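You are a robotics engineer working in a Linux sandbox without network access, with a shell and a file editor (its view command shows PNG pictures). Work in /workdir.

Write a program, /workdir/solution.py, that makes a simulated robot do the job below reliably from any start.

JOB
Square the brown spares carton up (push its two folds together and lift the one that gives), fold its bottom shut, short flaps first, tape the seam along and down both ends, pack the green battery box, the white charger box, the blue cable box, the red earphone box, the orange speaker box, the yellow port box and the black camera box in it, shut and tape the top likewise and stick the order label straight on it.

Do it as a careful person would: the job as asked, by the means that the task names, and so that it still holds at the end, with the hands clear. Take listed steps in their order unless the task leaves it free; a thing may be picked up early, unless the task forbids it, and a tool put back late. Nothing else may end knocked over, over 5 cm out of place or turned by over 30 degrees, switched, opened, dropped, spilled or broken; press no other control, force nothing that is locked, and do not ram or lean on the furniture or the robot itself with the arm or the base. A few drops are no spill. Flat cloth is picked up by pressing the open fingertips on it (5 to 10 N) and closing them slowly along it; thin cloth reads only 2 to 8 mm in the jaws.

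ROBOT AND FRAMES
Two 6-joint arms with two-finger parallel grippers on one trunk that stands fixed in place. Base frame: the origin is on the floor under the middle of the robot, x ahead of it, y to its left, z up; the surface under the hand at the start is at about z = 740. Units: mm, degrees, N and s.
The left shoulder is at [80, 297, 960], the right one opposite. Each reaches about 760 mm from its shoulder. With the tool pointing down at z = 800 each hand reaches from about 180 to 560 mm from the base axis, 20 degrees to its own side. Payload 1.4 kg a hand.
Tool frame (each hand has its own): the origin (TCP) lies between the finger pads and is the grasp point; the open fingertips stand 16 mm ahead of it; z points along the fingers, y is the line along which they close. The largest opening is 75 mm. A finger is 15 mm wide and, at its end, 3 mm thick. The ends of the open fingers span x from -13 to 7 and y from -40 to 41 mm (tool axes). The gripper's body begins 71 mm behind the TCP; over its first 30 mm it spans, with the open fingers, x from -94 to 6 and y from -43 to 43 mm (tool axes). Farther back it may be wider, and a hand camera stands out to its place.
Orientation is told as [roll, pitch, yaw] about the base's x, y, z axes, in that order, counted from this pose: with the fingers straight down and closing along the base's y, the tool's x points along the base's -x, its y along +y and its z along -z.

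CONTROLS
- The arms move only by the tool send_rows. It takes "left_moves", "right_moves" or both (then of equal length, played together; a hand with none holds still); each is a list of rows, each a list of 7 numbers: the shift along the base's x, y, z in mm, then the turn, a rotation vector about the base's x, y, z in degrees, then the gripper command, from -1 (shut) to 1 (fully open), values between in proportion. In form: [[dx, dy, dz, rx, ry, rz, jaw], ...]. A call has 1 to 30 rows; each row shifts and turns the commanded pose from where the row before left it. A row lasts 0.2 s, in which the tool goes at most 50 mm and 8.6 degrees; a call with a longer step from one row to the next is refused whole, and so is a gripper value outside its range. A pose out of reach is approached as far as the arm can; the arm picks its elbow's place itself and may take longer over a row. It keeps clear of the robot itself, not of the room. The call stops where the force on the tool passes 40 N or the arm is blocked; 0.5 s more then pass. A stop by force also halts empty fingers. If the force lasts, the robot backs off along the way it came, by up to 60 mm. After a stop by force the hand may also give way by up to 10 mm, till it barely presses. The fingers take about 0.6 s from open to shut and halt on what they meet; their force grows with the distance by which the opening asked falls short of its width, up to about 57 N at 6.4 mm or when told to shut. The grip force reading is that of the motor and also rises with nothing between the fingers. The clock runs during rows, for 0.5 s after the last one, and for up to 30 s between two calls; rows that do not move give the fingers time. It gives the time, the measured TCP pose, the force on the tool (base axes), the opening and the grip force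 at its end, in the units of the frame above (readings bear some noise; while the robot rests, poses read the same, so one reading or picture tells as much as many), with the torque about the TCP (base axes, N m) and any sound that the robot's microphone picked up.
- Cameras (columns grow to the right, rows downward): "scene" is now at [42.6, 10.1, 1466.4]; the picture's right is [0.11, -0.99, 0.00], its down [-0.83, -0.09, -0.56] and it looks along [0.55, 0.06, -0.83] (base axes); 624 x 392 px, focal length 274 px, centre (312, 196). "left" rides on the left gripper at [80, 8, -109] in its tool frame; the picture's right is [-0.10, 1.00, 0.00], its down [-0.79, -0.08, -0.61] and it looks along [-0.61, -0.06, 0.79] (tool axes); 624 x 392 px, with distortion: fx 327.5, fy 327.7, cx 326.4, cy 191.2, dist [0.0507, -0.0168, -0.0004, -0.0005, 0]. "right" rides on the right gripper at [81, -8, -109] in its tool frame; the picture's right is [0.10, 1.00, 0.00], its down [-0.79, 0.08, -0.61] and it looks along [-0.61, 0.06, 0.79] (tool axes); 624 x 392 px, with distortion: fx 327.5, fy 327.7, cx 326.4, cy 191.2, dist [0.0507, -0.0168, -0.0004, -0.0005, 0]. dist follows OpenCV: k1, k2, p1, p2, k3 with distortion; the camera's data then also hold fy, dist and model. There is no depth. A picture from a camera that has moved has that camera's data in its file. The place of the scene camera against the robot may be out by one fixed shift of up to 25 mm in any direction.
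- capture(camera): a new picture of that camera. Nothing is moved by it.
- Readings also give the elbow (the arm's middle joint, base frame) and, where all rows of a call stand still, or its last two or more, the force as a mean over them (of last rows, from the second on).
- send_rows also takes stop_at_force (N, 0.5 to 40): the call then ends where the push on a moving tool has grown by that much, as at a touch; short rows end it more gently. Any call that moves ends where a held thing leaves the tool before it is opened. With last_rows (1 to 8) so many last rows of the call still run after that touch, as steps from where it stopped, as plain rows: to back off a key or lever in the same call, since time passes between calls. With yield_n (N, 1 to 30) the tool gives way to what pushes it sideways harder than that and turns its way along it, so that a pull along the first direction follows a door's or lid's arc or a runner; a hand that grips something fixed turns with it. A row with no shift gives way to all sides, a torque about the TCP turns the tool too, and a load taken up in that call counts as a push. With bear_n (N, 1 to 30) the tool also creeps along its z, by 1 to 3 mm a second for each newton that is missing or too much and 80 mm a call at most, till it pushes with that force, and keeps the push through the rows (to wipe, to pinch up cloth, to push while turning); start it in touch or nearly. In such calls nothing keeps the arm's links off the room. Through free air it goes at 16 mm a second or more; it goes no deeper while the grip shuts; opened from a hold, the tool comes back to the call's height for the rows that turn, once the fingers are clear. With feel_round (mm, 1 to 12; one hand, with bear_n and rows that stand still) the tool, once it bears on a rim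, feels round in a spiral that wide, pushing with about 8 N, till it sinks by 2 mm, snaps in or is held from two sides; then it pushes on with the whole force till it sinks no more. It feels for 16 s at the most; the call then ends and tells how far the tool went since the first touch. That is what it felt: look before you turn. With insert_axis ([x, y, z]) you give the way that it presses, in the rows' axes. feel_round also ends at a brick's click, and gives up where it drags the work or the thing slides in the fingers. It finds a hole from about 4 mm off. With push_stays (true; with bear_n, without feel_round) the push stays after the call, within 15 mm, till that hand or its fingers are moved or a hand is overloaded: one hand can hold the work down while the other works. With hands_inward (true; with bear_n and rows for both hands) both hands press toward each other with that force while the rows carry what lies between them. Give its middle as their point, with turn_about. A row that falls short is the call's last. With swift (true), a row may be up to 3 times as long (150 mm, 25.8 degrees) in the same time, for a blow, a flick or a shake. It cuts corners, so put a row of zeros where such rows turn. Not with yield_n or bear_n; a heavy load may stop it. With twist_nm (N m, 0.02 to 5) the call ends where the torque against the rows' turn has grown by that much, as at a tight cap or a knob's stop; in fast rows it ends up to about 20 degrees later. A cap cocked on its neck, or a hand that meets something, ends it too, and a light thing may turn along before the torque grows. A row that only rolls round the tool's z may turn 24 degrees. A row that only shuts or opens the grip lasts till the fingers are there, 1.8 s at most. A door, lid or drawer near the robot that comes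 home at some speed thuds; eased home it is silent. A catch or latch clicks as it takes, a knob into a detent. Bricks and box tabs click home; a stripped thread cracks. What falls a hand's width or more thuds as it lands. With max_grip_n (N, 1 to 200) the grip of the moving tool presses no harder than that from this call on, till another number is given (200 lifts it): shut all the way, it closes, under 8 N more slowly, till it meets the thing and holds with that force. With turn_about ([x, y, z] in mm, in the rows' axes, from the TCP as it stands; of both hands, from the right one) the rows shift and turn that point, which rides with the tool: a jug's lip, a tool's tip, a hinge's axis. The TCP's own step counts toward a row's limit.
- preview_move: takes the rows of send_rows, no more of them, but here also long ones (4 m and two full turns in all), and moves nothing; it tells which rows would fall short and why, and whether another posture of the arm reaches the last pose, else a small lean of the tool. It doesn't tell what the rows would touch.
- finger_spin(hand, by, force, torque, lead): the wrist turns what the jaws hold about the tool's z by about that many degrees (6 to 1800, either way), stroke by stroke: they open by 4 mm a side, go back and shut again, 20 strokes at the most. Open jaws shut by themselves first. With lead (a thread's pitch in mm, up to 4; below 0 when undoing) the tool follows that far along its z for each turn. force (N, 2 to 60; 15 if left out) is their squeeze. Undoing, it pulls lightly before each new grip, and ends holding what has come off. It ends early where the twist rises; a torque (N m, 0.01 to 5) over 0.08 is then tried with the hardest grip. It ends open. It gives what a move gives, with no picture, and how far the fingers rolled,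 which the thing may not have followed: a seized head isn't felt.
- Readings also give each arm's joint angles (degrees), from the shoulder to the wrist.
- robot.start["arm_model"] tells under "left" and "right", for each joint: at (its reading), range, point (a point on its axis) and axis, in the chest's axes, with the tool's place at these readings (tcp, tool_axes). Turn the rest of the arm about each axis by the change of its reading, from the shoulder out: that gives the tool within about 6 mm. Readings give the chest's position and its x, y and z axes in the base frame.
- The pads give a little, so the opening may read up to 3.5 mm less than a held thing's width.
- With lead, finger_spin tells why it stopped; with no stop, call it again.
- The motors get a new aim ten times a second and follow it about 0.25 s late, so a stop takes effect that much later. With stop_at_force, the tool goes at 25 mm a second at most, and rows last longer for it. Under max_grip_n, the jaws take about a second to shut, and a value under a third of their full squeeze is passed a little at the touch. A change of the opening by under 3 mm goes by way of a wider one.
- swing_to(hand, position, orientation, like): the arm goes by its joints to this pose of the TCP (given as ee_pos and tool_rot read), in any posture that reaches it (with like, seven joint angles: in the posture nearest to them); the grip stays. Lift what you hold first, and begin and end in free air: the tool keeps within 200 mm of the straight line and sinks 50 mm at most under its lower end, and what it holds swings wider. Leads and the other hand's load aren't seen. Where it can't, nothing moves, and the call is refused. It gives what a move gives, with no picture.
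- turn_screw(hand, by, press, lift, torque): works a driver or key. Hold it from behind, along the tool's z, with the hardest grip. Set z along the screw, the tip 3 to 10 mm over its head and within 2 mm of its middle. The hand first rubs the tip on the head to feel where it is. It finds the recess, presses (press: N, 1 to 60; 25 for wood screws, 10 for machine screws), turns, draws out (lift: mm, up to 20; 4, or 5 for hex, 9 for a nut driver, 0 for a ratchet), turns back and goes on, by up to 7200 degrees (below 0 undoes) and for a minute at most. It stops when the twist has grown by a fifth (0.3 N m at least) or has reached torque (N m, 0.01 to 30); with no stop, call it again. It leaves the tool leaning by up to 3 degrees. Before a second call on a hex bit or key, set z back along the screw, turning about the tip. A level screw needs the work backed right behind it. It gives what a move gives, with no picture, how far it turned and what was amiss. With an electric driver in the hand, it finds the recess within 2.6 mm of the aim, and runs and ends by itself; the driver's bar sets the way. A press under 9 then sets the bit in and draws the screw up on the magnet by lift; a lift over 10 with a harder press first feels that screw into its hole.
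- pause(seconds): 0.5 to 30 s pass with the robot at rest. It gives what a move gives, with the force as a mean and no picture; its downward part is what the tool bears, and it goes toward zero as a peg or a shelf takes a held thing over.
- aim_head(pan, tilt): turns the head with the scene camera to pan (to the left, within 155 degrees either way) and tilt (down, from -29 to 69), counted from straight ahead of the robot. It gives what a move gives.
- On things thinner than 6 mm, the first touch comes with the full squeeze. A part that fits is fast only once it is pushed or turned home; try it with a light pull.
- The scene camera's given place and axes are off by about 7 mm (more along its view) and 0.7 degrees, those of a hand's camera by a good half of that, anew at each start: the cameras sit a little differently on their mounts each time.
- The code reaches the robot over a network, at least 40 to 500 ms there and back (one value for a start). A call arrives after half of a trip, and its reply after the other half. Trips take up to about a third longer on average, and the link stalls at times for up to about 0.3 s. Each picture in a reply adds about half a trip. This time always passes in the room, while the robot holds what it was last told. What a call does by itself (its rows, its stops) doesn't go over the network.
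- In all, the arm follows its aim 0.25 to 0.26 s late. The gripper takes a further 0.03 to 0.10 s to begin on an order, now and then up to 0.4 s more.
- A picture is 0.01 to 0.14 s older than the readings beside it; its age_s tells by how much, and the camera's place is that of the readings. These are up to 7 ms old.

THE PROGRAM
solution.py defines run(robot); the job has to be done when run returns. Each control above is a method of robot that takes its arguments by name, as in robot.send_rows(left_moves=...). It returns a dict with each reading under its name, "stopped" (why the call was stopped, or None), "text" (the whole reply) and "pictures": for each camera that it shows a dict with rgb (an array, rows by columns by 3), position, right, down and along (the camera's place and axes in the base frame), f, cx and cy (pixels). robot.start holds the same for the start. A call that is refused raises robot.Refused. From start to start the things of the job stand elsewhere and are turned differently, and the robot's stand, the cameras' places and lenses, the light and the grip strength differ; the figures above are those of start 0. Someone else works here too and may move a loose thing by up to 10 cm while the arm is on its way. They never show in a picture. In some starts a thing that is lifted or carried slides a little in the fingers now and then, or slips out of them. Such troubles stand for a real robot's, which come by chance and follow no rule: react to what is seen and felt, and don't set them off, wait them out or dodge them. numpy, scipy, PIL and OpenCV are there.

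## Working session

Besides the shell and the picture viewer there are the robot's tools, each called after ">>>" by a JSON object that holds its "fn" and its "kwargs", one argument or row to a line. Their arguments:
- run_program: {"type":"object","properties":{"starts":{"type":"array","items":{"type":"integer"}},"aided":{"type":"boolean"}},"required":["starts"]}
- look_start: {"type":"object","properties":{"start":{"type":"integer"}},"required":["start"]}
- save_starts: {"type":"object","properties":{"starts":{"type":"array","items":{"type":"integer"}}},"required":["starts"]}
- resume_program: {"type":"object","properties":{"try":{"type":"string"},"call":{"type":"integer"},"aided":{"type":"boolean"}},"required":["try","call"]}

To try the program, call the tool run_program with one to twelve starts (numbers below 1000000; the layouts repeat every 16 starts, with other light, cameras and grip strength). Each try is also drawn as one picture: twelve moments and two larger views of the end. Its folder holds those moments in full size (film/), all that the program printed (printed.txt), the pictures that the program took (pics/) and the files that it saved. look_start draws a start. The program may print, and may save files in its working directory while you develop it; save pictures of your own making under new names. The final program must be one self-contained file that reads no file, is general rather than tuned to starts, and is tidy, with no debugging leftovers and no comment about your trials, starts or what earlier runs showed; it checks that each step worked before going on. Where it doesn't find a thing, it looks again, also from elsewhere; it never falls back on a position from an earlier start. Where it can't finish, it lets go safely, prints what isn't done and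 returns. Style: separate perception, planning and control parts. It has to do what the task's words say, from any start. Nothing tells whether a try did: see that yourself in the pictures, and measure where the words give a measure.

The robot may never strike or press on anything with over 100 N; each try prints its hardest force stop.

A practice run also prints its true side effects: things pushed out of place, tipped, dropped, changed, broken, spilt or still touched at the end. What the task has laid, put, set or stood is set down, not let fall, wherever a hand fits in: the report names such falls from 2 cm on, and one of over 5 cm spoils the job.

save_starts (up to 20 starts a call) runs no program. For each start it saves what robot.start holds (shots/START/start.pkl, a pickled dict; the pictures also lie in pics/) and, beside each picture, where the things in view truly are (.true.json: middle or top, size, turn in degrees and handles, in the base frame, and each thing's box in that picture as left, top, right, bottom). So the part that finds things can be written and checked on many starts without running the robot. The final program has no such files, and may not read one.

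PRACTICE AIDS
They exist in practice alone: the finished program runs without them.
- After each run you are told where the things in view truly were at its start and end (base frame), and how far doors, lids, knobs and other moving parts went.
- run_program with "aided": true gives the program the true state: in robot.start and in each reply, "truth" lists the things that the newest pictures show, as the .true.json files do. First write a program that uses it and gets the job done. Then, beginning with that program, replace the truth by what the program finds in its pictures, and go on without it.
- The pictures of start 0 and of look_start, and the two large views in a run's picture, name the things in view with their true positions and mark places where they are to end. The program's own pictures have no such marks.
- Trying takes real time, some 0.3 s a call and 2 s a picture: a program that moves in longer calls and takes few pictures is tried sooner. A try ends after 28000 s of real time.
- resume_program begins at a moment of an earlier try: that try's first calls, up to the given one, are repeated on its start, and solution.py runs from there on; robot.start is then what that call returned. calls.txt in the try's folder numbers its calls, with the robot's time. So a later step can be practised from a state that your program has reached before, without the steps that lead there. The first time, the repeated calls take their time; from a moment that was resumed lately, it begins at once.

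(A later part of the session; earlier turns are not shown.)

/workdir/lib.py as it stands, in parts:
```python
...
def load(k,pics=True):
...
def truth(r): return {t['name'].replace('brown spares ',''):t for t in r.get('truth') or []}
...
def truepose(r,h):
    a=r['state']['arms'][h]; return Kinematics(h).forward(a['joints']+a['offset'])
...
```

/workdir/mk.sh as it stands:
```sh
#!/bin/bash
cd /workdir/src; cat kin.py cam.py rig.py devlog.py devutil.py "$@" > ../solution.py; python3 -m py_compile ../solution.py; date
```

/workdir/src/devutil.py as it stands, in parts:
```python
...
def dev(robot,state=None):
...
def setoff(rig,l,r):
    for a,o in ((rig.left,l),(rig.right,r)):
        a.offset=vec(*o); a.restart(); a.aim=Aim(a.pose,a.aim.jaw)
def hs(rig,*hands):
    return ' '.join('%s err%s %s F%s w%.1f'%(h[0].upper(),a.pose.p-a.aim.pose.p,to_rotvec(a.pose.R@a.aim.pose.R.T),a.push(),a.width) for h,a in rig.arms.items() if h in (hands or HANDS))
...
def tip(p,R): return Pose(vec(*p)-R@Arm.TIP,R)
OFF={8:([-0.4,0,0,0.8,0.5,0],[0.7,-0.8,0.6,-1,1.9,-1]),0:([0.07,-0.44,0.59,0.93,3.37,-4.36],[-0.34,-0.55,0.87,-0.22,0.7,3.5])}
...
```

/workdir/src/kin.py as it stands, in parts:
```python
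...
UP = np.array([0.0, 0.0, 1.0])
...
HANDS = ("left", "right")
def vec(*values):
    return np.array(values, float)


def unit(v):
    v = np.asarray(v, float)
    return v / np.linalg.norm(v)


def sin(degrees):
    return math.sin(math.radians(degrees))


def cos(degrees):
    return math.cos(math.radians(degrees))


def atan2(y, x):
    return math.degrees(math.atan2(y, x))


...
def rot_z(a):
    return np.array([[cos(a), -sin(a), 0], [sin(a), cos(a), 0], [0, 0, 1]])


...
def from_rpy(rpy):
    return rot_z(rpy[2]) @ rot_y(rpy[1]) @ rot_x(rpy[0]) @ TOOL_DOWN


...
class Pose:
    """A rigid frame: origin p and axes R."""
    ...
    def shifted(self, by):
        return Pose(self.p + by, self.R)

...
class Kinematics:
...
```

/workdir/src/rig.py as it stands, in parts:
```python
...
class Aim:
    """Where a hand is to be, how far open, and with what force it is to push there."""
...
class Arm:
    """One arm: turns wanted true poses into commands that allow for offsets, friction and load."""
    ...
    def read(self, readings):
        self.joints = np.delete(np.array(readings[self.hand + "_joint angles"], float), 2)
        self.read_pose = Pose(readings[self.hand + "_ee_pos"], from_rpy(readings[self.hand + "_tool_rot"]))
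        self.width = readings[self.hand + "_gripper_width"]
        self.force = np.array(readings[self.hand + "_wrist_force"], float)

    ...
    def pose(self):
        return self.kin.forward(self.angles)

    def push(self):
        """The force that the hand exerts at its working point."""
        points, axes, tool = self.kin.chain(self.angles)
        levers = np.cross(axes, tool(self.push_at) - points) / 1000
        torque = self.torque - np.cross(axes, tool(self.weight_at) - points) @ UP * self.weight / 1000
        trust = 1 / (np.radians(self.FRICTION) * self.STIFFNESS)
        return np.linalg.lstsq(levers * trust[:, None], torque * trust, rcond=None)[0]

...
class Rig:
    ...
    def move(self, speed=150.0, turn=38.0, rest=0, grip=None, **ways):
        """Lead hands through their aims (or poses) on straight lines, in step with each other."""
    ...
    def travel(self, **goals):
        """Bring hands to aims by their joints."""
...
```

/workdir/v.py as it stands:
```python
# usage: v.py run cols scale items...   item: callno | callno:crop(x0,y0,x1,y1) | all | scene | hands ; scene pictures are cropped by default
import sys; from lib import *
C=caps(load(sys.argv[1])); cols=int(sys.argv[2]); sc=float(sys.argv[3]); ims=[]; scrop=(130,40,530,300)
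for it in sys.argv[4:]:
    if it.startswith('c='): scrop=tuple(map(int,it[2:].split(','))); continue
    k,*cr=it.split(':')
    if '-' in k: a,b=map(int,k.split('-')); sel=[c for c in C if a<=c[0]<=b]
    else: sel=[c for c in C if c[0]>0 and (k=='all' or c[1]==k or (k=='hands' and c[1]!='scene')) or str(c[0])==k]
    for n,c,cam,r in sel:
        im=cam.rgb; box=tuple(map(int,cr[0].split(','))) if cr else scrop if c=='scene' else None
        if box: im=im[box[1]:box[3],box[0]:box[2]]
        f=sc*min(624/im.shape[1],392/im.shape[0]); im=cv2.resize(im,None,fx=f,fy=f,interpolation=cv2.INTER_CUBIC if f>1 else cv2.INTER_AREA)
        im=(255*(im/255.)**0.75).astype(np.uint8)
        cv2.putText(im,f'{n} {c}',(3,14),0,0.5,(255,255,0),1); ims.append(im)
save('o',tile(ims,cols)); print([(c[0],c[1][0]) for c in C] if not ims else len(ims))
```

View /workdir/pics/o.png

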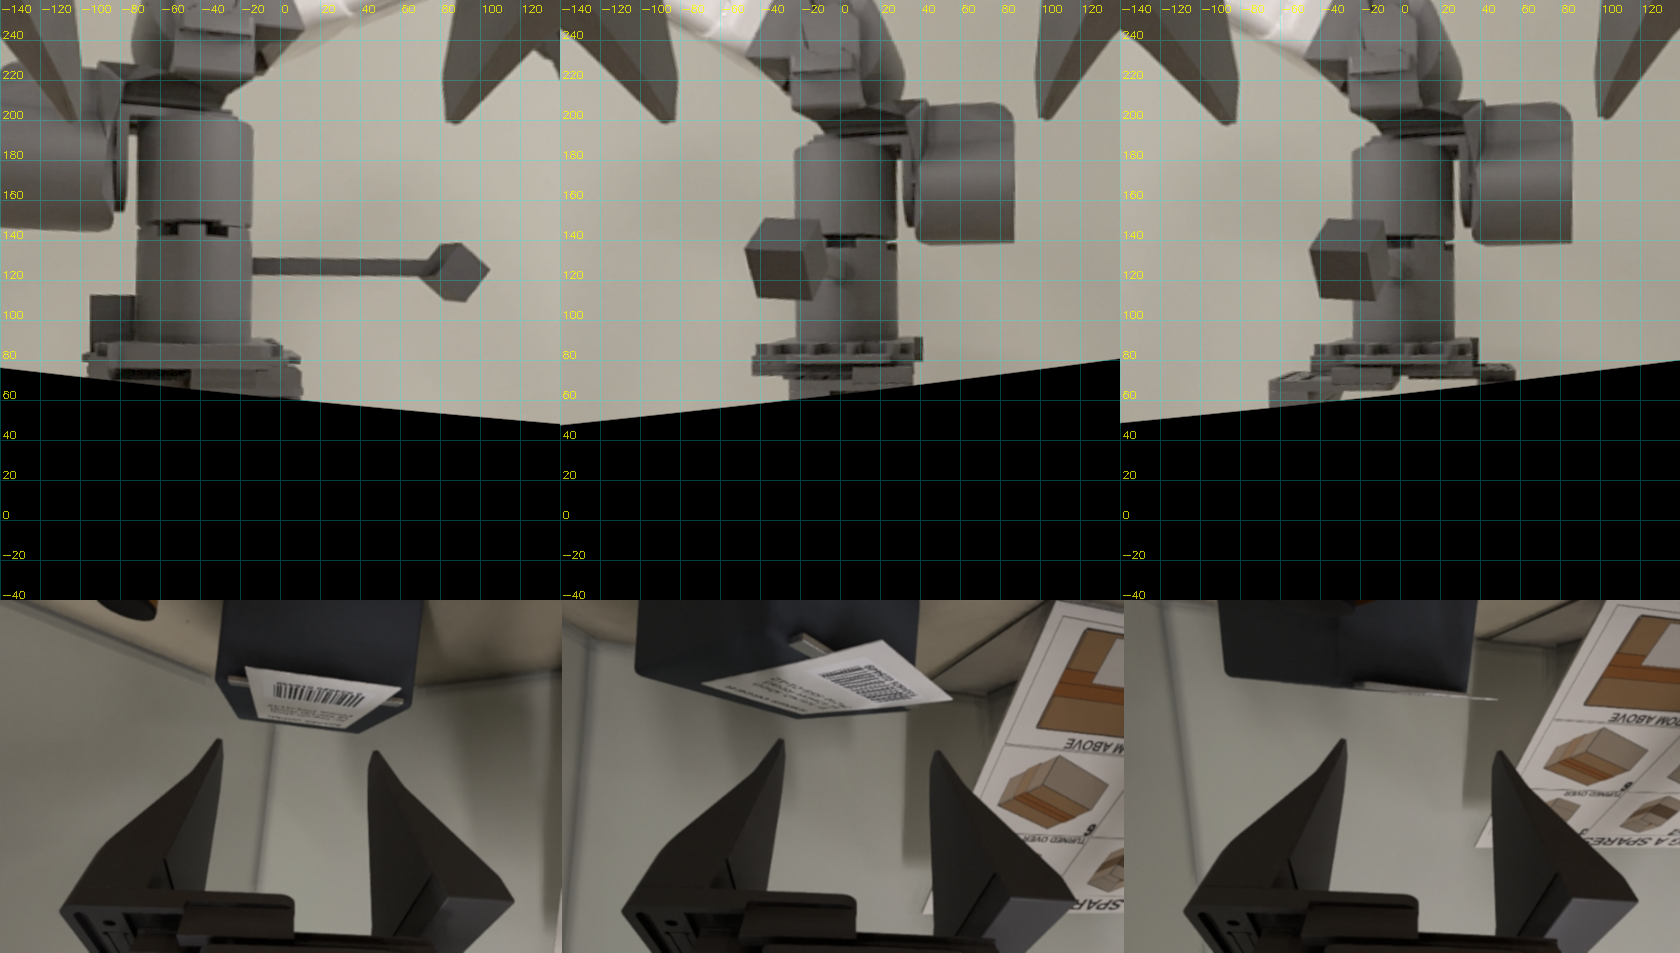

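```bash
cd /workdir
cat > src/carton.py <<'E'
class Carton:
    """The carton's frame has x along the long walls, y across and z from bottom to top."""

    LONG, WIDE, HIGH, CARD, FLAP = 240.0, 170.0, 101.0, 3.5, 85.0

    def __init__(self, pose, angle=90.0):
        self.pose, self.angle = pose, angle
E
cat > src/aid.py <<'E'
def true_carton(rig,cams=('scene',)):
    T={}
    for c in cams: T.update({t['name'].replace('brown spares ',''):t for t in rig.robot.capture(camera=c)['truth']})
    return carton_from_truth(T)
def carton_from_truth(T):
    P=[];N=[]
    for n,t in T.items():
        w=n.split()
        if w[0]!='carton' or n in('carton inside','carton leaflet'): continue
        if len(w)==1: N.append(('front',0)); P.append(t['centre'])
        elif w[2]=='wall': N.append((w[1],0)); P.append(t['centre'])
        else: N.append((w[1],(1 if w[2]=='top' else -1)*(50.5 if w[1] in('front','back') else 47))); P.append(t['pivot'])
    a=np.mean([180-T[n]['now'] if 'back' in n else T[n]['now'] for n in ('carton back wall','carton left wall','carton right wall') if n in T] or [90])
    e=vec(-cos(a),sin(a),0); m=vec(sin(a),cos(a),0)
    W={'front':-85*e-[0,1.75,0],'back':85*e+[0,1.75,0],'left':[120,0,0]+1.75*m,'right':[-120,0,0]-1.75*m}
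    M=np.array([W[w]+[0,0,z] for w,z in N]); P=np.array(P,float)
    R=Rotation.align_vectors(P-P.mean(0),M-M.mean(0))[0].as_matrix()
    c=Carton(Pose(P.mean(0)-R@M.mean(0),R),a); c.res=np.abs(c.pose(M)-P).max()
    c.flaps={''.join(w[0] for w in n.split()[1:3]):t['now'] for n,t in sorted(T.items(),key=lambda e:e[0].split()[::-1]) if n.endswith('flap')}
    return c
def tc(rig,tag='',cams=('scene',),hands=()):
    c=true_carton(rig,cams); R=c.pose.R
    print('#%d %s'%(rig.robot.n,tag),c.pose.p.round(),'h%.0f Z'%atan2(R[1,0],R[0,0]),(R[:,2]*57).round(),'a%.0f r%.0f'%(c.angle,c.res),' '.join('%s%.0f'%i for i in c.flaps.items()),hs(rig,*hands) if hands else '')
    return c
E
cat > src/e11.py <<'E'
def park(rig): rig.travel(left=Aim(Pose([270,330,1030],from_rpy([0,-25,0])),0),right=Aim(Pose([270,-330,1030],from_rpy([0,-25,0])),0))
def square(rig,C,shift=70):
    RL=lambda r:C.R@from_rpy([-r,-10,0]); RR=lambda r:C.R@from_rpy([r,-10,0])
    X=0
    rig.travel(left=Aim(tip(C([X,135,60]),RL(17)),0),right=Aim(tip(C([X,-300,80]),RR(17)),0))
    rig.move(left=tip(C([X,132,10]),RL(17)),right=tip(C([X,-300,15]),RR(17)),speed=80)
    rig.move(left=tip(C([X,132,0]),RL(17)),right=tip(C([X,-300,1]),RR(17)),speed=30)
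    def aims(f,a,rl=20,rr=17,s=0,below=8):
        Cc=vec(X,-120-170*cos(a),3.5+170*sin(a)); d=unit(vec(X,120,3.5)-Cc)
        return Aim(tip(C([X,124-s,0]),RL(rl)),push=-d*f*[1,1,0]+[0,0,-1]),Aim(tip(C(Cc+[0,-5-s,-below]),RR(rr)),push=d*f)
    def sq(*A,**k):
        l,r=zip(*[aims(*a) for a in A]); rig.move(left=l,right=r,speed=50,turn=20,**k)
    sq((3,2),(3,2),(6,2),(6,2),(6,2),(10,6),(12,12),(16,12),(20,12),(24,12),rest=4)
    sq((22,16),(18,22),(12,30),(9,40),(6,50,25,20),(5,60,30,25)); tc(rig,'60',hands=HANDS)
    sq((3,75,38,32,shift),(3,90,42,38,shift),(3,110,55,42,shift)); tc(rig,'110',hands=HANDS)
    sq((2,90,42,38,shift),(1,70,38,32,shift),(0,40,30,25,shift))
    rig.move(left=rig.left.aim.pose.shifted(C.R@[0,20,150]),right=rig.right.aim.pose.shifted(C.R@[0,-30,100]))
    return tc(rig,'free')
def overbend(rig,c,top):
    e=lambda a:vec(-cos(a),sin(a),0)
    B=vec(-120,0,0)-85*e(c.angle); R=rot_z(atan2(c.pose.R[1,2],c.pose.R[0,2]))@from_rpy([0,-10,0])
    P=lambda a,up=0:tip(c.pose(B+170*e(a)+[80,3.5+up,0]),R)
    rig.move(right=[P(c.angle,50),P(c.angle,5)])
    up=np.linspace(c.angle,top,8); X=c.pose.R[:,0]
    rig.move(right=[Aim(P(a),0,-5*UP+X*np.interp(a,[50,70,90,110,150],[4,2.5,1.5,0.5,0])) for a in up],speed=60,rest=2); tc(rig,'over',hands=['right'])
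    down=np.linspace(top,top-58,5)
    rig.move(right=[Aim(P(a),0,-f*UP) for a,f in zip(down,(4,3,2,1,0))]+[P(down[-1],50)],speed=60)
    return tc(rig,'after')
def run(robot):
    robot,rig=dev(robot); setoff(rig,*OFF[8])
    c=robot.truth['carton']; C=Pose([*c['centre'][:2],740],rot_z(c['yaw']+90))
    c=square(rig,C)
    c=overbend(rig,c,140)
    c=overbend(rig,c,150)
    park(rig); tc(rig)
    for n,t in robot.truth.items():
        if 'carton' in n and 'bottom' not in n: print(n,t.get('centre'),t.get('pivot'),t.get('handles'))
E
bash mk.sh carton.py aid.py e11.py
```

```text
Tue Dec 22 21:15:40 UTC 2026
```

>>> {"fn": "run_program", "kwargs": {
  "starts": [8],
  "aided": true
}}

```text
start 8: the program crashed; ended at 20 s after 11 calls; force stops 2, the hardest at 40 N; side effects: pk carton right is still touched; pk carton left is still touched; picture: runs/016_start8/film.png
truly, at the start (base frame, mm): brown spares carton middle [387.0, 98.0, 742.0], turned -89.0 degrees; green battery box middle [584.0, 106.0, 749.0], turned -150.0 degrees; brown spares carton inside top [342.0, 97.0, 828.0], turned -89.0 degrees; white charger box middle [265.0, 300.0, 757.0], turned -74.0 degrees; blue cable box middle [436.0, 268.0, 752.0], turned -98.0 degrees; red earphone box middle [364.0, 380.0, 754.0], turned -163.0 degrees; orange speaker box middle [585.0, 222.0, 753.0], turned 178.0 degrees; yellow port box middle [310.0, -267.0, 750.0], turned -60.0 degrees; black camera box middle [575.0, 364.0, 751.0], turned 25.0 degrees; order label middle [651.0, -319.0, 815.0], turned -134.0 degrees; brown spares carton back bottom flap middle [295.0, -73.0, 752.0], turned to 0.0 degrees (shut 90.0, open 0.0); brown spares carton front bottom flap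 middle [293.0, 96.0, 742.0], turned to 0.0 degrees (shut 90.0, open 0.0); brown spares carton back wall middle [389.0, -72.0, 752.0], turned to 178.0 degrees (shut 90.0, open 0.0); brown spares carton left bottom flap middle [296.0, 132.0, 749.0], turned to 0.0 degrees (shut 90.0, open 0.0); brown spares carton left wall middle [386.0, 133.0, 749.0], turned to 2.0 degrees (shut 90.0, open 0.0); brown spares carton back top flap middle [482.0, -71.0, 752.0], turned to 0.0 degrees (shut 90.0, open 0.0)
truly, at the end (base frame, mm): brown spares carton middle [388.0, 104.0, 886.0], turned -89.0 degrees; green battery box middle [584.0, 106.0, 749.0], turned -150.0 degrees; brown spares carton inside top [341.0, 101.0, 972.0], turned -89.0 degrees; white charger box middle [265.0, 300.0, 757.0], turned -74.0 degrees; blue cable box middle [436.0, 268.0, 752.0], turned -98.0 degrees; red earphone box middle [364.0, 380.0, 754.0], turned -163.0 degrees; orange speaker box middle [585.0, 222.0, 753.0], turned 178.0 degrees; yellow port box middle [310.0, -267.0, 750.0], turned -60.0 degrees; black camera box middle [575.0, 364.0, 751.0], turned 25.0 degrees; order label middle [651.0, -319.0, 815.0], turned -134.0 degrees; brown spares carton left wall middle [385.0, 164.0, 953.0], turned to 45.9 degrees (shut 90.0, open 0.0); brown spares carton right wall middle [389.0, -78.0, 943.0], turned to 45.9 degrees (shut 90.0, open 0.0); brown spares carton right bottom flap middle [299.0, -79.0, 940.0], turned to -0.0 degrees (shut 90.0, open 0.0); brown spares carton left bottom flap middle [295.0, 163.0, 950.0], turned to 0.0 degrees (shut 90.0, open 0.0); brown spares carton left top flap middle [475.0, 165.0, 955.0], turned to 0.0 degrees (shut 90.0, open 0.0); brown spares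 carton back wall middle [386.0, -18.0, 1009.0], turned to 134.1 degrees (shut 90.0, open 0.0)
truly, parts that move: brown spares carton back bottom flap turns from 90 (shut) to 0 (open) degrees: 0 at the start, 0 to 0 on the way, 0 at the end; brown spares carton front bottom flap turns from 90 (shut) to 0 (open) degrees: 0 at the start, 0 to 0 on the way, 0 at the end; brown spares carton back wall turns from 90 (shut) to 0 (open) degrees: 178 at the start, 113.5 to 178 on the way, 134.1 at the end; brown spares carton left bottom flap turns from 90 (shut) to 0 (open) degrees: 0 at the start, 0 to 0 on the way, 0 at the end; brown spares carton left wall turns from 90 (shut) to 0 (open) degrees: 2 at the start, 2 to 66.5 on the way, 45.9 at the end; brown spares carton back top flap turns from 90 (shut) to 0 (open) degrees: 0 at the start, 0 to 0 on the way, 0 at the end; brown spares carton left top flap turns from 90 (shut) to 0 (open) degrees: 0 at the start, 0 to 0 on the way, 0 at the end; brown spares carton right bottom flap turns from 90 (shut) to 0 (open) degrees: -0 at the start, -0 to -0 on the way, -0 at the end
#6 60 [386.  56. 820.] h90 Z [57.  0.  0.] a63 r1 lb0 rb-0 lt0 rt-0 L err[-1.2 -1.1  1.6] [-0.3 -0.  -0.2] F[ 0.1 -4.4 -1.3] w0.0 R err[-5.9  6.2  1.1] [1.3 1.5 0.2] F[ 0.7  3.1 -1.7] w0.1
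   #7 !! stopped in row 4 (left hand): the force on the tool passed its limit at 40 N (the readings are from after the stop); the commanded pose is now the measured one
#8 110 [388.  45. 822.] h91 Z [57.  1.  0.] a60 r1 lb0 rb-0 lt0 rt-0 L err[0. 0. 0.] [0. 0. 0.] F[-0.  -0.1 -0.3] w0.0 R err[0. 0. 0.] [0. 0. 0.] F[ 0.   0.1 -0.4] w0.1
   #9 !! stopped in row 6 (left hand): the force on the tool passed its limit at 40 N (the readings are from after the stop); the commanded pose is now the measured one
#11 free [387.  43. 948.] h91 Z [57.  1.  1.] a46 r1 bb0 lb0 rb-0 lt0 
Traceback (most recent call last):
  File "solution.py", line 493, in run
    c=overbend(rig,c,140)
  File "solution.py", line 483, in overbend
    rig.move(right=[P(c.angle,50),P(c.angle,5)])
    ~~~~~~~~^^^^^^^^^^^^^^^^^^^^^^^^^^^^^^^^^^^^
  File "solution.py", line 318, in move
    return self.play({hand: track + track[-1:] * rest for hand, track in tracks.items()}, **options)
           ~~~~~~~~~^^^^^^^^^^^^^^^^^^^^^^^^^^^^^^^^^^^^^^^^^^^^^^^^^^^^^^^^^^^^^^^^^^^^^^^^^^^^^^^^
  File "solution.py", line 287, in play
    steps = [self.arms[hand].rows_to(aim) for hand, aim in zip(tracks, aims)]
             ~~~~~~~~~~~~~~~~~~~~~~~^^^^^
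  File "solution.py", line 258, in rows_to
    raise Failed(f"the {self.hand} hand cannot reach {np.round(aim.pose.p)} {q}")
<run_path>.Failed: the right hand cannot reach [ 380.  -59. 1074.] None
```

```bash
cd /workdir; python3 - <<'E'
from lib import *
L=load(16,False); k=Kinematics('left')
for n,fn,kw,r in L:
    if fn=='send_rows' and n>=4:
        P=truepose(r,'left'); print(n,len(kw['left_moves']),'tip',P([-3,0,16]),r['left_tool_rot'],'F',r['left_wrist_force'],r['left_moment'],r['left_joint angles'],'RF',r['right_wrist_force'])
        if n in(7,9): print(np.array(kw['left_moves'])[:7]); print([l for l in r['text'].split('\n') if 'stop' in l])
E
ls runs/016*/film
```

```text
4 16 tip [383.2 228.5 742.1] [-22.5, -10.4, 0.7] F [1.2, 22.6, 4.8] [0.74, 0.04, 0.09] [3.7, 31.8, 0.0, 122.5, 13.5, 68.3, 4.7] RF [0.2, -25.6, -1.3]
5 16 tip [382.8 212.2 743.6] [-31.4, -10.7, 0.6] F [-5.6, 1.9, 2.5] [0.19, 0.05, 0.08] [-1.8, 34.7, 0.0, 121.6, 13.7, 58.4, -1.4] RF [0.9, -3.0, -2.1]
7 18 tip [383.5 219.1 742.6] [-32.3, -10.4, 1.9] F [-0.1, 2.2, -0.7] [-0.1, -0.01, 0.03] [-1.0, 34.8, 0.0, 121.6, 12.6, 57.9, 1.1] RF [-0.5, -2.3, -0.1]
[[ -2.9 -14.2  -1.6  -1.    0.8   0.5  -1. ]
 [ -4.5  -8.1  -2.1  -0.7   0.6  -0.2  -1. ]
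 [ -3.7  -8.   -1.8  -0.7   0.5  -0.2  -1. ]
 [  0.3  -8.2  -0.5  -0.7  -0.1  -0.2  -1. ]
 [  0.2  -8.3  -0.6  -0.7  -0.1  -0.2  -1. ]
 [  0.2  -8.3  -0.6  -0.8  -0.   -0.2  -1. ]
 [  0.2  -8.3  -0.6  -0.8  -0.   -0.2  -1. ]]
['stops so far: 1, the hardest at 40 N', 'stopped in row 4 (left hand): the force on the tool passed its limit at 40 N (the readings are from after the stop); the commanded pose is now the measured one']
9 21 tip [386.2 211.7 743.8] [-33.0, -10.2, 3.2] F [0.3, 0.1, 1.4] [0.02, 0.08, 0.01] [-0.6, 35.1, 0.0, 121.8, 11.3, 57.5, 3.0] RF [0.9, -1.0, -0.8]
[[ -3.5 -15.4  -4.2  -3.1   0.8  -0.4  -1. ]
 [ -3.1 -10.1  -1.5  -1.8   0.3  -0.6  -1. ]
 [ -2.4  -9.9  -1.3  -1.8   0.2  -0.6  -1. ]
 [ -1.   -9.9  -0.8  -1.8   0.   -0.6  -1. ]
 [ -0.7  -9.8  -0.8  -1.7  -0.   -0.6  -1. ]
 [ -0.2  -9.8  -0.7  -1.7  -0.1  -0.6  -1. ]
 [  4.5   4.4   2.3   2.8  -1.    0.7  -1. ]]
['stops so far: 2, the hardest at 40 N', 'stopped in row 6 (left hand): the force on the tool passed its limit at 40 N (the readings are from after the stop); the commanded pose is now the measured one']
10 6 tip [388.  207.3 743.1] [-32.0, -11.6, 2.5] F [-1.0, -0.9, -2.3] [0.11, -0.04, 0.07] [-4.1, 15.6, 0.0, 109.2, 44.7, 57.6, -1.9] RF [1.0, 0.2, -3.2]
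00_0s.png
01_6s.png
02_6s.png
03_14s.png
04_14s.png
05_14s.png
06_14s.png
07_16s.png
08_16s.png
09_20s.png
10_20s.png
11_20s.png
```

```bash
cd /workdir; python3 - <<'E'
s=open('src/e11.py').read()
s=s.replace("s=0,below=8):","s=0,up=0,below=8):").replace("tip(C([X,124-s,0]),RL(rl)),push=-d*f*[1,1,0]+[0,0,-1])","tip(C([X,124-s,up]),RL(rl)),push=-d*f*[1,1,0]+[0,0,-1] if not up else -d*f+[0,0,0.5])").replace("-5-s,-below]","-5-s,up-below]")
s=s.replace("sq((3,75,38,32,shift),(3,90,42,38,shift),(3,110,55,42,shift))","sq((5,60,30,25,0,10),(4,75,38,32,shift,10),(4,90,42,38,shift,6),(3,110,55,42,shift,6))")
s=s.replace("sq((2,90,42,38,shift),(1,70,38,32,shift),(0,40,30,25,shift))","sq((2,90,42,38,shift,5),(1,70,38,32,shift,5),(0,40,30,25,shift,5))\n    rig.move(left=rig.left.aim.pose.shifted(C.R@[0,25,3]),right=rig.right.aim.pose.shifted(C.R@[0,-25,0]))")
open('src/e11.py','w').write(s)
E
bash mk.sh carton.py aid.py e11.py
```

```text
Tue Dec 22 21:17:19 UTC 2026
```

>>> {"fn": "run_program", "kwargs": {
  "starts": [8],
  "aided": true
}}

```text
start 8: the program crashed; ended at 29 s after 13 calls; force stops 0; side effects: none; picture: runs/017_start8/film.png
truly, at the start (base frame, mm): brown spares carton middle [387.0, 98.0, 742.0], turned -89.0 degrees; green battery box middle [584.0, 106.0, 749.0], turned -150.0 degrees; brown spares carton inside top [342.0, 97.0, 828.0], turned -89.0 degrees; white charger box middle [265.0, 300.0, 757.0], turned -74.0 degrees; blue cable box middle [436.0, 268.0, 752.0], turned -98.0 degrees; red earphone box middle [364.0, 380.0, 754.0], turned -163.0 degrees; orange speaker box middle [585.0, 222.0, 753.0], turned 178.0 degrees; yellow port box middle [310.0, -267.0, 750.0], turned -60.0 degrees; black camera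 box middle [575.0, 364.0, 751.0], turned 25.0 degrees; order label middle [651.0, -319.0, 815.0], turned -134.0 degrees; brown spares carton back bottom flap middle [295.0, -73.0, 752.0], turned to 0.0 degrees (shut 90.0, open 0.0); brown spares carton front bottom flap middle [293.0, 96.0, 742.0], turned to 0.0 degrees (shut 90.0, open 0.0); brown spares carton back wall middle [389.0, -72.0, 752.0], turned to 178.0 degrees (shut 90.0, open 0.0); brown spares carton left bottom flap middle [296.0, 132.0, 749.0], turned to 0.0 degrees (shut 90.0, open 0.0); brown spares carton left wall middle [386.0, 133.0, 749.0], turned to 2.0 degrees (shut 90.0, open 0.0); brown spares carton back top flap middle [482.0, -71.0, 752.0], turned to 0.0 degrees (shut 90.0, open 0.0)
truly, at the end (base frame, mm): brown spares carton middle [382.0, 29.0, 742.0], turned -88.0 degrees; green battery box middle [584.0, 106.0, 749.0], turned -150.0 degrees; brown spares carton inside top [338.0, 27.0, 828.0], turned -88.0 degrees; white charger box middle [265.0, 300.0, 757.0], turned -74.0 degrees; blue cable box middle [359.0, 317.0, 752.0], turned -91.0 degrees; red earphone box middle [364.0, 380.0, 754.0], turned -163.0 degrees; orange speaker box middle [585.0, 222.0, 753.0], turned 178.0 degrees; yellow port box middle [310.0, -267.0, 750.0], turned -60.0 degrees; black camera box middle [575.0, 364.0, 751.0], turned 25.0 degrees; order label middle [651.0, -319.0, 815.0], turned -134.0 degrees; brown spares carton back wall middle [388.0, -131.0, 803.0], turned to 160.4 degrees (shut 90.0, open 0.0); brown spares carton back bottom flap middle [294.0, -135.0, 803.0], turned to 0.0 degrees (shut 90.0, open 0.0); brown spares carton right bottom flap middle [300.0, -175.0, 770.0],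 turned to -0.0 degrees (shut 90.0, open 0.0); brown spares carton back top flap middle [482.0, -128.0, 803.0], turned to 0.0 degrees (shut 90.0, open 0.0); red tape gun middle [399.0, -308.0, 769.0], turned 5.0 degrees; brown spares carton left wall middle [381.0, 69.0, 774.0], turned to 19.6 degrees (shut 90.0, open 0.0)
truly, parts that move: brown spares carton back bottom flap turns from 90 (shut) to 0 (open) degrees: 0 at the start, 0 to 0 on the way, 0 at the end; brown spares carton front bottom flap turns from 90 (shut) to 0 (open) degrees: 0 at the start, 0 to 0.1 on the way, 0.1 at the end; brown spares carton back wall turns from 90 (shut) to 0 (open) degrees: 178 at the start, 116.3 to 178 on the way, 160.4 at the end; brown spares carton left bottom flap turns from 90 (shut) to 0 (open) degrees: 0 at the start, 0 to 0 on the way, 0 at the end; brown spares carton left wall turns from 90 (shut) to 0 (open) degrees: 2 at the start, 2 to 63.7 on the way, 19.6 at the end; brown spares carton back top flap turns from 90 (shut) to 0 (open) degrees: 0 at the start, 0 to 0 on the way, 0 at the end; brown spares carton left top flap turns from 90 (shut) to 0 (open) degrees: 0 at the start, 0 to 0 on the way, 0 at the end; brown spares carton right bottom flap turns from 90 (shut) to 0 (open) degrees: -0 at the start, -0 to -0 on the way, -0 at the end
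#6 60 [387.  57. 821.] h91 Z [57.  1.  0.] a64 r1 lb0 rb-0 lt0 rt-0 L err[-1.5 -1.3  1.6] [-0.1  0.3 -0.1] F[ 0.2 -4.3 -0.9] w0.0 R err[-3.2  6.3  2. ] [0.9 0.4 0.4] F[ 0.3  2.7 -0.6] w0.1
#8 110 [382.  36. 907.] h88 Z [57.  1.  4.] a38 r1 lb0 rb-0 rt0 L err[ 3.8  4.1 -2. ] [ 1.5 -1.   0.1] F[-0.1 -3.3  3.1] w0.0 R err[-3.5 -4.4 -4.1] [-1.1  1.1  0.1] F[ 0.6  3.6 -2.1] w0.1
#12 free [385. -51. 772.] h92 Z [57.  2.  0.] a20 r1 lb0 rb-0 lt0 
Traceback (most recent call last):
  File "solution.py", line 494, in run
    c=overbend(rig,c,140)
  File "solution.py", line 486, in overbend
    rig.move(right=[Aim(P(a),0,-5*UP+X*np.interp(a,[50,70,90,110,150],[4,2.5,1.5,0.5,0])) for a in up],speed=60,rest=2); tc(rig,'over',hands=['right'])
    ~~~~~~~~^^^^^^^^^^^^^^^^^^^^^^^^^^^^^^^^^^^^^^^^^^^^^^^^^^^^^^^^^^^^^^^^^^^^^^^^^^^^^^^^^^^^^^^^^^^^^^^^^^^^^^^^^^^
  File "solution.py", line 318, in move
    return self.play({hand: track + track[-1:] * rest for hand, track in tracks.items()}, **options)
           ~~~~~~~~~^^^^^^^^^^^^^^^^^^^^^^^^^^^^^^^^^^^^^^^^^^^^^^^^^^^^^^^^^^^^^^^^^^^^^^^^^^^^^^^^
  File "solution.py", line 287, in play
    steps = [self.arms[hand].rows_to(aim) for hand, aim in zip(tracks, aims)]
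             ~~~~~~~~~~~~~~~~~~~~~~~^^^^^
  File "solution.py", line 258, in rows_to
    raise Failed(f"the {self.hand} hand cannot reach {np.round(aim.pose.p)} {q}")
<run_path>.Failed: the right hand cannot reach [374.  96. 892.] None
```

```bash
cd /workdir; python3 v.py 17 3 0.8 c=170,80,470,300 all; grep -E "top|back|later|\(3, [789]0|\(4, 70" runs/009*/printed.txt | cut -c1-150
```

```text
3
(3, 90, 0, 5) gap 344.5 #21 26s  ([387.0, 92.0, 742.0], -89.0, 0) bbf=0 lbf=0 rbf=0 ltf=3 bw=103 lw=76 | L err[-3.9 14.5  7.4] [2.3 1.6 1.1] F[-6.  12
#25 31s top90 ([390.0, 108.0, 743.0], -88.0, 0) lbf=0 rbf=0 ltf=1 rtf=0 lw=82 rw=82 | L err[-1.7  6.2  2.6] [1.  0.6 0.4] F[-4.6  0.5  5.5] w0.0 R err
#27 35s back ([389.0, 108.0, 742.0], -89.0, 0) lbf=0 rbf=0 ltf=1 bw=149 lw=30 rw=30 | L err[-1.4  4.5  2.2] [0.1 0.6 0.4] F[-4.2  0.5  3.6] w0.0 R err
#29 35s later ([389.0, 108.0, 742.0], -89.0, 0) lbf=0 rbf=0 ltf=1 bw=150 lw=30 rw=30 | L err[-1.4  4.5  2.2] [0.1 0.6 0.4] F[-4.2  0.5  3.6] w0.0 R er
#32 47s top110 ([392.0, 107.0, 743.0], -88.0, 1) lbf=0 rbf=0 ltf=2 rtf=0 lw=101 rw=101 | L err[-0.1  7.   2.5] [-0.2  0.9  1.5] F[-3.4  3.3  3.3] w0.0
#34 52s back ([389.0, 110.0, 742.0], -90.0, 0) lbf=0 rbf=0 ltf=1 bw=143 lw=36 rw=36 | L err[0.6 6.8 2.6] [-0.2  0.5  1.1] F[-3.3  1.9  3.8] w0.0 R err
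#36 52s later ([389.0, 110.0, 742.0], -90.0, 0) lbf=0 rbf=0 ltf=1 bw=143 lw=36 rw=36 | L err[0.6 6.8 2.6] [-0.2  0.5  1.1] F[-3.3  1.9  3.8] w0.0 R er
#39 65s top130 ([371.0, 75.0, 755.0], -96.0, 6) lbf=0 rbf=0 ltf=2 rtf=0 lw=135 rw=135 | L err[ 3.8 10.5  2.4] [-0.2  0.4  2.5] F[-2.1  5.4  1.3] w0.0 
#41 71s back ([371.0, 99.0, 742.0], -97.0, 0) lbf=0 ltf=1 rtf=0 lw=77 rw=77 | L err[3.9 4.6 2.8] [-0.3 -0.3  0.5] F[-2.   1.   2.6] w0.0 R err[-1.2  1
#43 71s later ([371.0, 99.0, 742.0], -97.0, 0) lbf=0 ltf=1 rtf=0 lw=77 rw=77 | L err[3.9 4.6 2.8] [-0.3 -0.3  0.5] F[-2.   1.   2.6] w0.0 R err[-1.2  
```

View /workdir/pics/o.png

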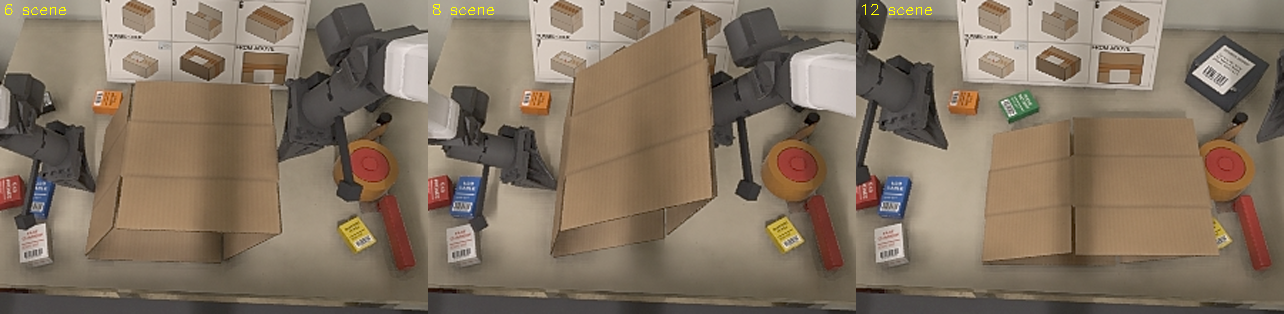

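```bash
cd /workdir; cat > src/e11.py <<'E'
def park(rig): rig.travel(left=Aim(Pose([270,330,1030],from_rpy([0,-25,0])),0),right=Aim(Pose([270,-330,1030],from_rpy([0,-25,0])),0))
def square(rig,C,shift=70,tops=(145,)):
    W=48
    RL=lambda r:C.R@from_rpy([-r,-10,0]); RR=lambda r:C.R@from_rpy([r,-20,0])
    low=vec(-3,-W/2,16); rig.right.push_at=low
    cage=lambda p,r:Pose(C(p)-RR(r)@low,RR(r))
    rig.travel(left=Aim(tip(C([0,135,60]),RL(17)),0),right=Aim(cage([0,-302,80],24),W))
    rig.move(left=tip(C([0,132,12]),RL(17)),right=cage([0,-302,15],24),speed=80)
    rig.move(left=tip(C([0,132,4]),RL(17)),right=cage([0,-302,4],24),speed=30)
    def aims(f,a,rl=20,rr=24,s=0,down=0):
        Cc=vec(0,-120-170*cos(a),3.5+170*sin(a)); d=unit(vec(0,120,3.5)-Cc)
        depth=np.interp(a,[0,30],[6,W*sin(rr)-4]); out=max(depth/math.tan(math.radians(180-a))+3.5/sin(a),-depth*0.4) if a>30 else -2
        return Aim(tip(C([0,124-s,4]),RL(rl)),push=-C.R@d*f*[1,1,0]),Aim(cage(Cc+[0,-out-s,-depth],rr),push=C.R@d*f-down*UP)
    def sq(*A,**k):
        l,r=zip(*[aims(*a) for a in A]); rig.move(left=l,right=r,speed=50,turn=20,**k)
    sq((3,2),(3,2),(6,2),(6,2),(6,2),(10,6),(12,12),(16,12),(20,12),(24,12),rest=4); tc(rig,'12',hands=HANDS)
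    sq((22,16),(18,22),(12,30),(9,40),(6,50,25),(5,60,30)); tc(rig,'60',hands=HANDS)
    sq((4,70,32,24,shift),(4,80,34,24,shift),(3.5,95,38,24,shift)); tc(rig,'95',hands=HANDS)
    A=lambda a,f:aims(0,a,0,np.interp(a,[90,140],[24,14]),shift,f)[1]
    rig.move(right=aims(3,95,0,24,shift,8)[1])
    rig.move(left=rig.left.aim.pose.shifted(C.R@[0,40,10])); rig.move(left=rig.left.aim.pose.shifted(C.R@[0,140,100])); tc(rig,'alone',hands=['right'])
    back=95
    for top in tops:
        rig.move(right=[aims(np.interp(a,[95,125],[3,0]),a,0,np.interp(a,[90,140],[24,14]),shift,np.interp(a,[100,140],[8,4]))[1] for a in np.linspace(back,top,5)],speed=60,rest=2); tc(rig,'top',hands=['right'])
        back=top-50
        rig.move(right=[A(a,f) for a,f in zip(np.linspace(top,back,5),(3,2,1,0,0))],speed=60); tc(rig,'back',hands=['right'])
        at=rig.right.aim.pose
        rig.move(right=at.shifted(C.R@[0,-30,40]),speed=60); c=tc(rig,'free')
        if top!=tops[-1]:
            back=c.angle-5; rig.move(right=[A(back,0).pose.shifted([0,0,45]),A(back,0)])
    rig.right.push_at=Arm.TIP
    return c
def run(robot):
    robot,rig=dev(robot); setoff(rig,*OFF[8])
    c=robot.truth['carton']; C=Pose([*c['centre'][:2],740],rot_z(c['yaw']+90))
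    c=square(rig,C,tops=(120,135,145))
    park(rig); tc(rig)
    for n,t in robot.truth.items():
        if 'carton' in n and 'bottom' not in n: print(n,t.get('centre'),t.get('pivot'),t.get('handles'))
E
bash mk.sh carton.py aid.py e11.py
```

```text
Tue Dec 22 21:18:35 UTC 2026
```

>>> {"fn": "run_program", "kwargs": {
  "starts": [8],
  "aided": true
}}

```text
start 8: the program ran to its end; ended at 70 s after 37 calls; force stops 0; side effects: none; picture: runs/018_start8/film.png
truly, at the start (base frame, mm): brown spares carton middle [387.0, 98.0, 742.0], turned -89.0 degrees; green battery box middle [584.0, 106.0, 749.0], turned -150.0 degrees; brown spares carton inside top [342.0, 97.0, 828.0], turned -89.0 degrees; white charger box middle [265.0, 300.0, 757.0], turned -74.0 degrees; blue cable box middle [436.0, 268.0, 752.0], turned -98.0 degrees; red earphone box middle [364.0, 380.0, 754.0], turned -163.0 degrees; orange speaker box middle [585.0, 222.0, 753.0], turned 178.0 degrees; yellow port box middle [310.0, -267.0, 750.0], turned -60.0 degrees; black camera box middle [575.0, 364.0, 751.0], turned 25.0 degrees; order label middle [651.0, -319.0, 815.0], turned -134.0 degrees; brown spares carton back bottom flap middle [295.0, -73.0, 752.0], turned to 0.0 degrees (shut 90.0, open 0.0); brown spares carton front bottom flap middle [293.0, 96.0, 742.0], turned to 0.0 degrees (shut 90.0, open 0.0); brown spares carton back wall middle [389.0, -72.0, 752.0], turned to 178.0 degrees (shut 90.0, open 0.0); brown spares carton left bottom flap middle [296.0, 132.0, 749.0], turned to 0.0 degrees (shut 90.0, open 0.0); brown spares carton left wall middle [386.0, 133.0, 749.0], turned to 2.0 degrees (shut 90.0, open 0.0); brown spares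 carton back top flap middle [482.0, -71.0, 752.0], turned to 0.0 degrees (shut 90.0, open 0.0)
truly, at the end (base frame, mm): brown spares carton middle [387.0, 130.0, 742.0], turned -90.0 degrees; green battery box middle [584.0, 106.0, 749.0], turned -150.0 degrees; brown spares carton inside top [342.0, 130.0, 828.0], turned -90.0 degrees; white charger box middle [265.0, 300.0, 757.0], turned -74.0 degrees; blue cable box middle [436.0, 274.0, 752.0], turned -94.0 degrees; red earphone box middle [364.0, 380.0, 754.0], turned -163.0 degrees; orange speaker box middle [585.0, 222.0, 753.0], turned 178.0 degrees; yellow port box middle [310.0, -266.0, 750.0], turned -61.0 degrees; black camera box middle [575.0, 364.0, 751.0], turned 25.0 degrees; order label middle [651.0, -319.0, 815.0], turned -134.0 degrees; brown spares carton left bottom flap middle [297.0, 165.0, 749.0], turned to 0.0 degrees (shut 90.0, open 0.0); red tape gun middle [435.0, -323.0, 769.0], turned -6.0 degrees; brown spares carton left wall middle [387.0, 165.0, 749.0], turned to 2.0 degrees (shut 90.0, open 0.0); brown spares carton front bottom flap middle [293.0, 130.0, 742.0], turned to 0.0 degrees (shut 90.0, open 0.0); brown spares carton left top flap middle [477.0, 165.0, 749.0], turned to 0.0 degrees (shut 90.0, open 0.0); brown spares carton right wall middle [386.0, -76.0, 745.0], turned to 2.0 degrees (shut 90.0, open 0.0)
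truly, parts that move: brown spares carton back bottom flap turns from 90 (shut) to 0 (open) degrees: 0 at the start, 0 to 0 on the way, 0 at the end; brown spares carton front bottom flap turns from 90 (shut) to 0 (open) degrees: 0 at the start, 0 to 0 on the way, 0 at the end; brown spares carton back wall turns from 90 (shut) to 0 (open) degrees: 178 at the start, 178 to 178 on the way, 178 at the end; brown spares carton left bottom flap turns from 90 (shut) to 0 (open) degrees: 0 at the start, 0 to 0 on the way, 0 at the end; brown spares carton left wall turns from 90 (shut) to 0 (open) degrees: 2 at the start, 2 to 2 on the way, 2 at the end; brown spares carton back top flap turns from 90 (shut) to 0 (open) degrees: 0 at the start, 0 to 0 on the way, 0 at the end; brown spares carton left top flap turns from 90 (shut) to 0 (open) degrees: 0 at the start, 0 to 0 on the way, 0 at the end; brown spares carton front top flap turns from 90 (shut) to 0 (open) degrees: 0 at the start, 0 to 0 on the way, 0 at the end
#5 12 [387.  49. 747.] h90 Z [57. -0.  0.] a2 r0 bb0 fb0 lb0 lt0 L err[-18.7 -96.   46.1] [-27.4   3.3  -6. ] F[-0.1 -0.9 -0.3] w0.0 R err[-27.2  91.5  48.1] [23.7  4.  11.6] F[0.3 0.2 2.9] w48.1
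#7 60 [386.  49. 747.] h90 Z [57. -0.  0.] a2 r1 fb0 lb0 ft0 lt0 L err[  1.4 -16.4   7.6] [-4.3 -0.6 -1.1] F[-0.5 -0.3  0.3] w0.0 R err[-4.9 18.2  3.3] [4.4 0.7 1.9] F[-0.2  0.   0.1] w48.1
#9 95 [387.  39. 747.] h90 Z [57. -0.  0.] a2 r0 fb0 lb0 ft0 lt0 L err[ -2.1 -12.4   9.4] [-3.6 -0.1 -1.1] F[ 0.1  0.2 -0.9] w0.0 R err[-4.8  9.5 -0.5] [2.3 1.  1.5] F[ 0.1  0.4 -0.7] w48.1
#13 alone [387.  45. 747.] h90 Z [57. -0.  0.] a2 r0 bb0 lb0 bt0 lt0 R err[-10.  -1. -19.] [-1.9  3.8 -0. ] F[-0.8  0.  -2.5] w48.1
#15 top [387.  45. 747.] h90 Z [57. -0.  0.] a2 r0 bb0 fb0 lb0 bt0 R err[-17.3 -15.5 -21.7] [-4.   4.4 -0.4] F[ 0.1  0.4 -0.9] w48.1
#17 back [387.  45. 747.] h90 Z [57. -0. -0.] a2 r0 bb0 lb0 bt0 R err[-0.7 -1.2 -1. ] [-0.1  0.6 -0.1] F[ 0.4  0.5 -0.7] w48.1
#19 free [387.  45. 747.] h90 Z [57. -0. -0.] a2 r0 bb0 lb0 lt0 
#23 top [387.  45. 747.] h90 Z [57. -0.  0.] a2 r0 bb0 fb0 lb0 bt0 R err[-11.6 -10.7 -16.5] [-3.1  3.1 -0.2] F[ 0.3  0.2 -0.7] w48.0
#25 back [387.  45. 747.] h90 Z [57. -0.  0.] a2 r0 bb0 lb0 bt0 lt0 R err[ 0.   0.2 -2.7] [-0.2  0.3 -0.5] F[-0.4 -0.5  1.5] w48.0
#27 free [387.  45. 747.] h90 Z [57. -0.  0.] a2 r0 bb0 lb0 bt0 lt0 
#31 top [387.  45. 747.] h90 Z [57. -0.  0.] a2 r0 bb0 fb0 lb0 bt0 R err[-10.5 -11.1 -13.1] [-2.6  2.2 -0.2] F[ 0.   0.1 -0.9] w48.1
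#33 back [387.  45. 747.] h90 Z [57. -0.  0.] a2 r0 bb0 lb0 bt0 lt0 R err[-0.1 -1.1 -0.5] [-0.3  0.1 -0.2] F[ 0.1  0.2 -0. ] w48.1
#35 free [387.  45. 747.] h90 Z [57. -0.  0.] a2 r0 bb0 lb0 bt0 lt0 
#37  [387.  45. 747.] h90 Z [57. -0.  0.] a2 r0 bb0 fb0 lb0 lt0 
carton [387.0, 130.0, 742.0] None None
carton inside None None None
carton back wall [387.0, -40.0, 752.0] [386.0, -160.0, 750.0] None
carton left wall [387.0, 165.0, 749.0] [387.0, 80.0, 750.0] None
carton back top flap [480.0, -41.0, 752.0] [437.0, -40.0, 752.0] [[515.0, -41.0, 752.0]]
carton left top flap [477.0, 165.0, 749.0] [434.0, 165.0, 749.0] [[512.0, 164.0, 749.0]]
carton front top flap [481.0, 129.0, 742.0] [438.0, 130.0, 742.0] [[516.0, 129.0, 742.0]]
```

```bash
cd /workdir; python3 - <<'E'
from lib import *
for n,fn,kw,r in load(18,False):
    T=truth(r); g=T.get('red tape gun')
    if fn=='capture' and g: print(n,g['centre'],g['yaw'],end='; ')
E
python3 v.py 18 3 0.8 c=170,80,520,300 5 19 23
```

```text
17 [399.0, -308.0, 769.0] 5.0; 19 [399.0, -308.0, 769.0] 5.0; 37 [435.0, -323.0, 769.0] -6.0; 3
```

View /workdir/pics/o.png

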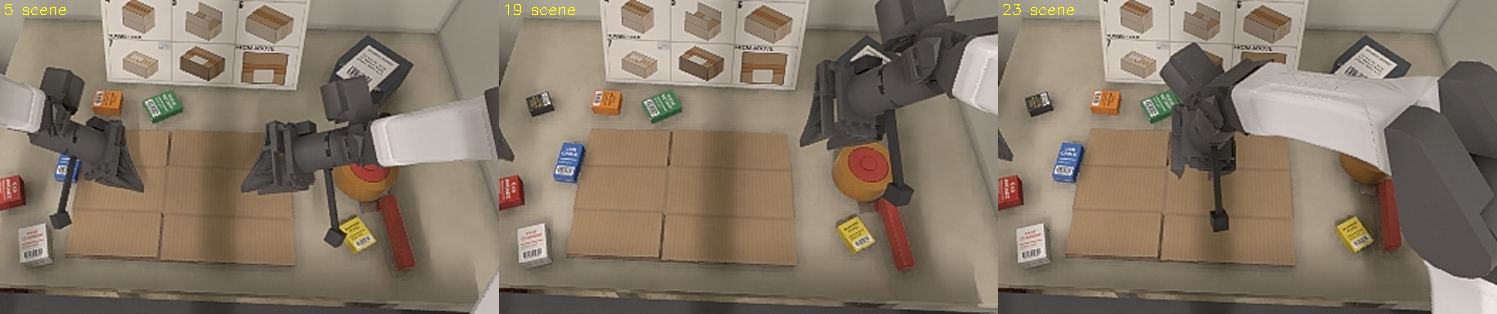

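```bash
cd /workdir; python3 - <<'E'
s=open('src/e11.py').read()
s=s.replace("tip(C([0,132,4]),RL(17)),right=cage([0,-302,4],24)","tip(C([0,132,0]),RL(17)),right=cage([0,-302,2],24)")
s=s.replace("tip(C([0,124-s,4]),RL(rl)),push=-C.R@d*f*[1,1,0])","tip(C([0,124-s,5 if s else 0]),RL(rl)),push=-C.R@d*f*[1,1,0]-UP*(0 if s else 1.5))")
s=s.replace("[6,W*sin(rr)-4]","[8,W*sin(rr)-4]")
s=s.replace("sq((3,2),(3,2),(6,2),(6,2),(6,2),(10,6),","sq((3,2),(3,2),(6,2),(6,2),rest=1); tc(rig,'6',hands=HANDS); assert rig.left.push()[1]<-4\n    sq((10,6),")
s=s.replace("    sq((22,16)","    assert rig.left.push()[1]<-10\n    sq((22,16)")
s=s.replace("sq((4,70,32,24,shift)","sq((5,60,30,24,1,2),(4,70,32,24,shift)")
s=s.replace("    back=95\n","    back=95; assert true_carton(rig).angle>70\n")
open('src/e11.py','w').write(s)
E
bash mk.sh carton.py aid.py e11.py
```

```text
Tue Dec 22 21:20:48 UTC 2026
```

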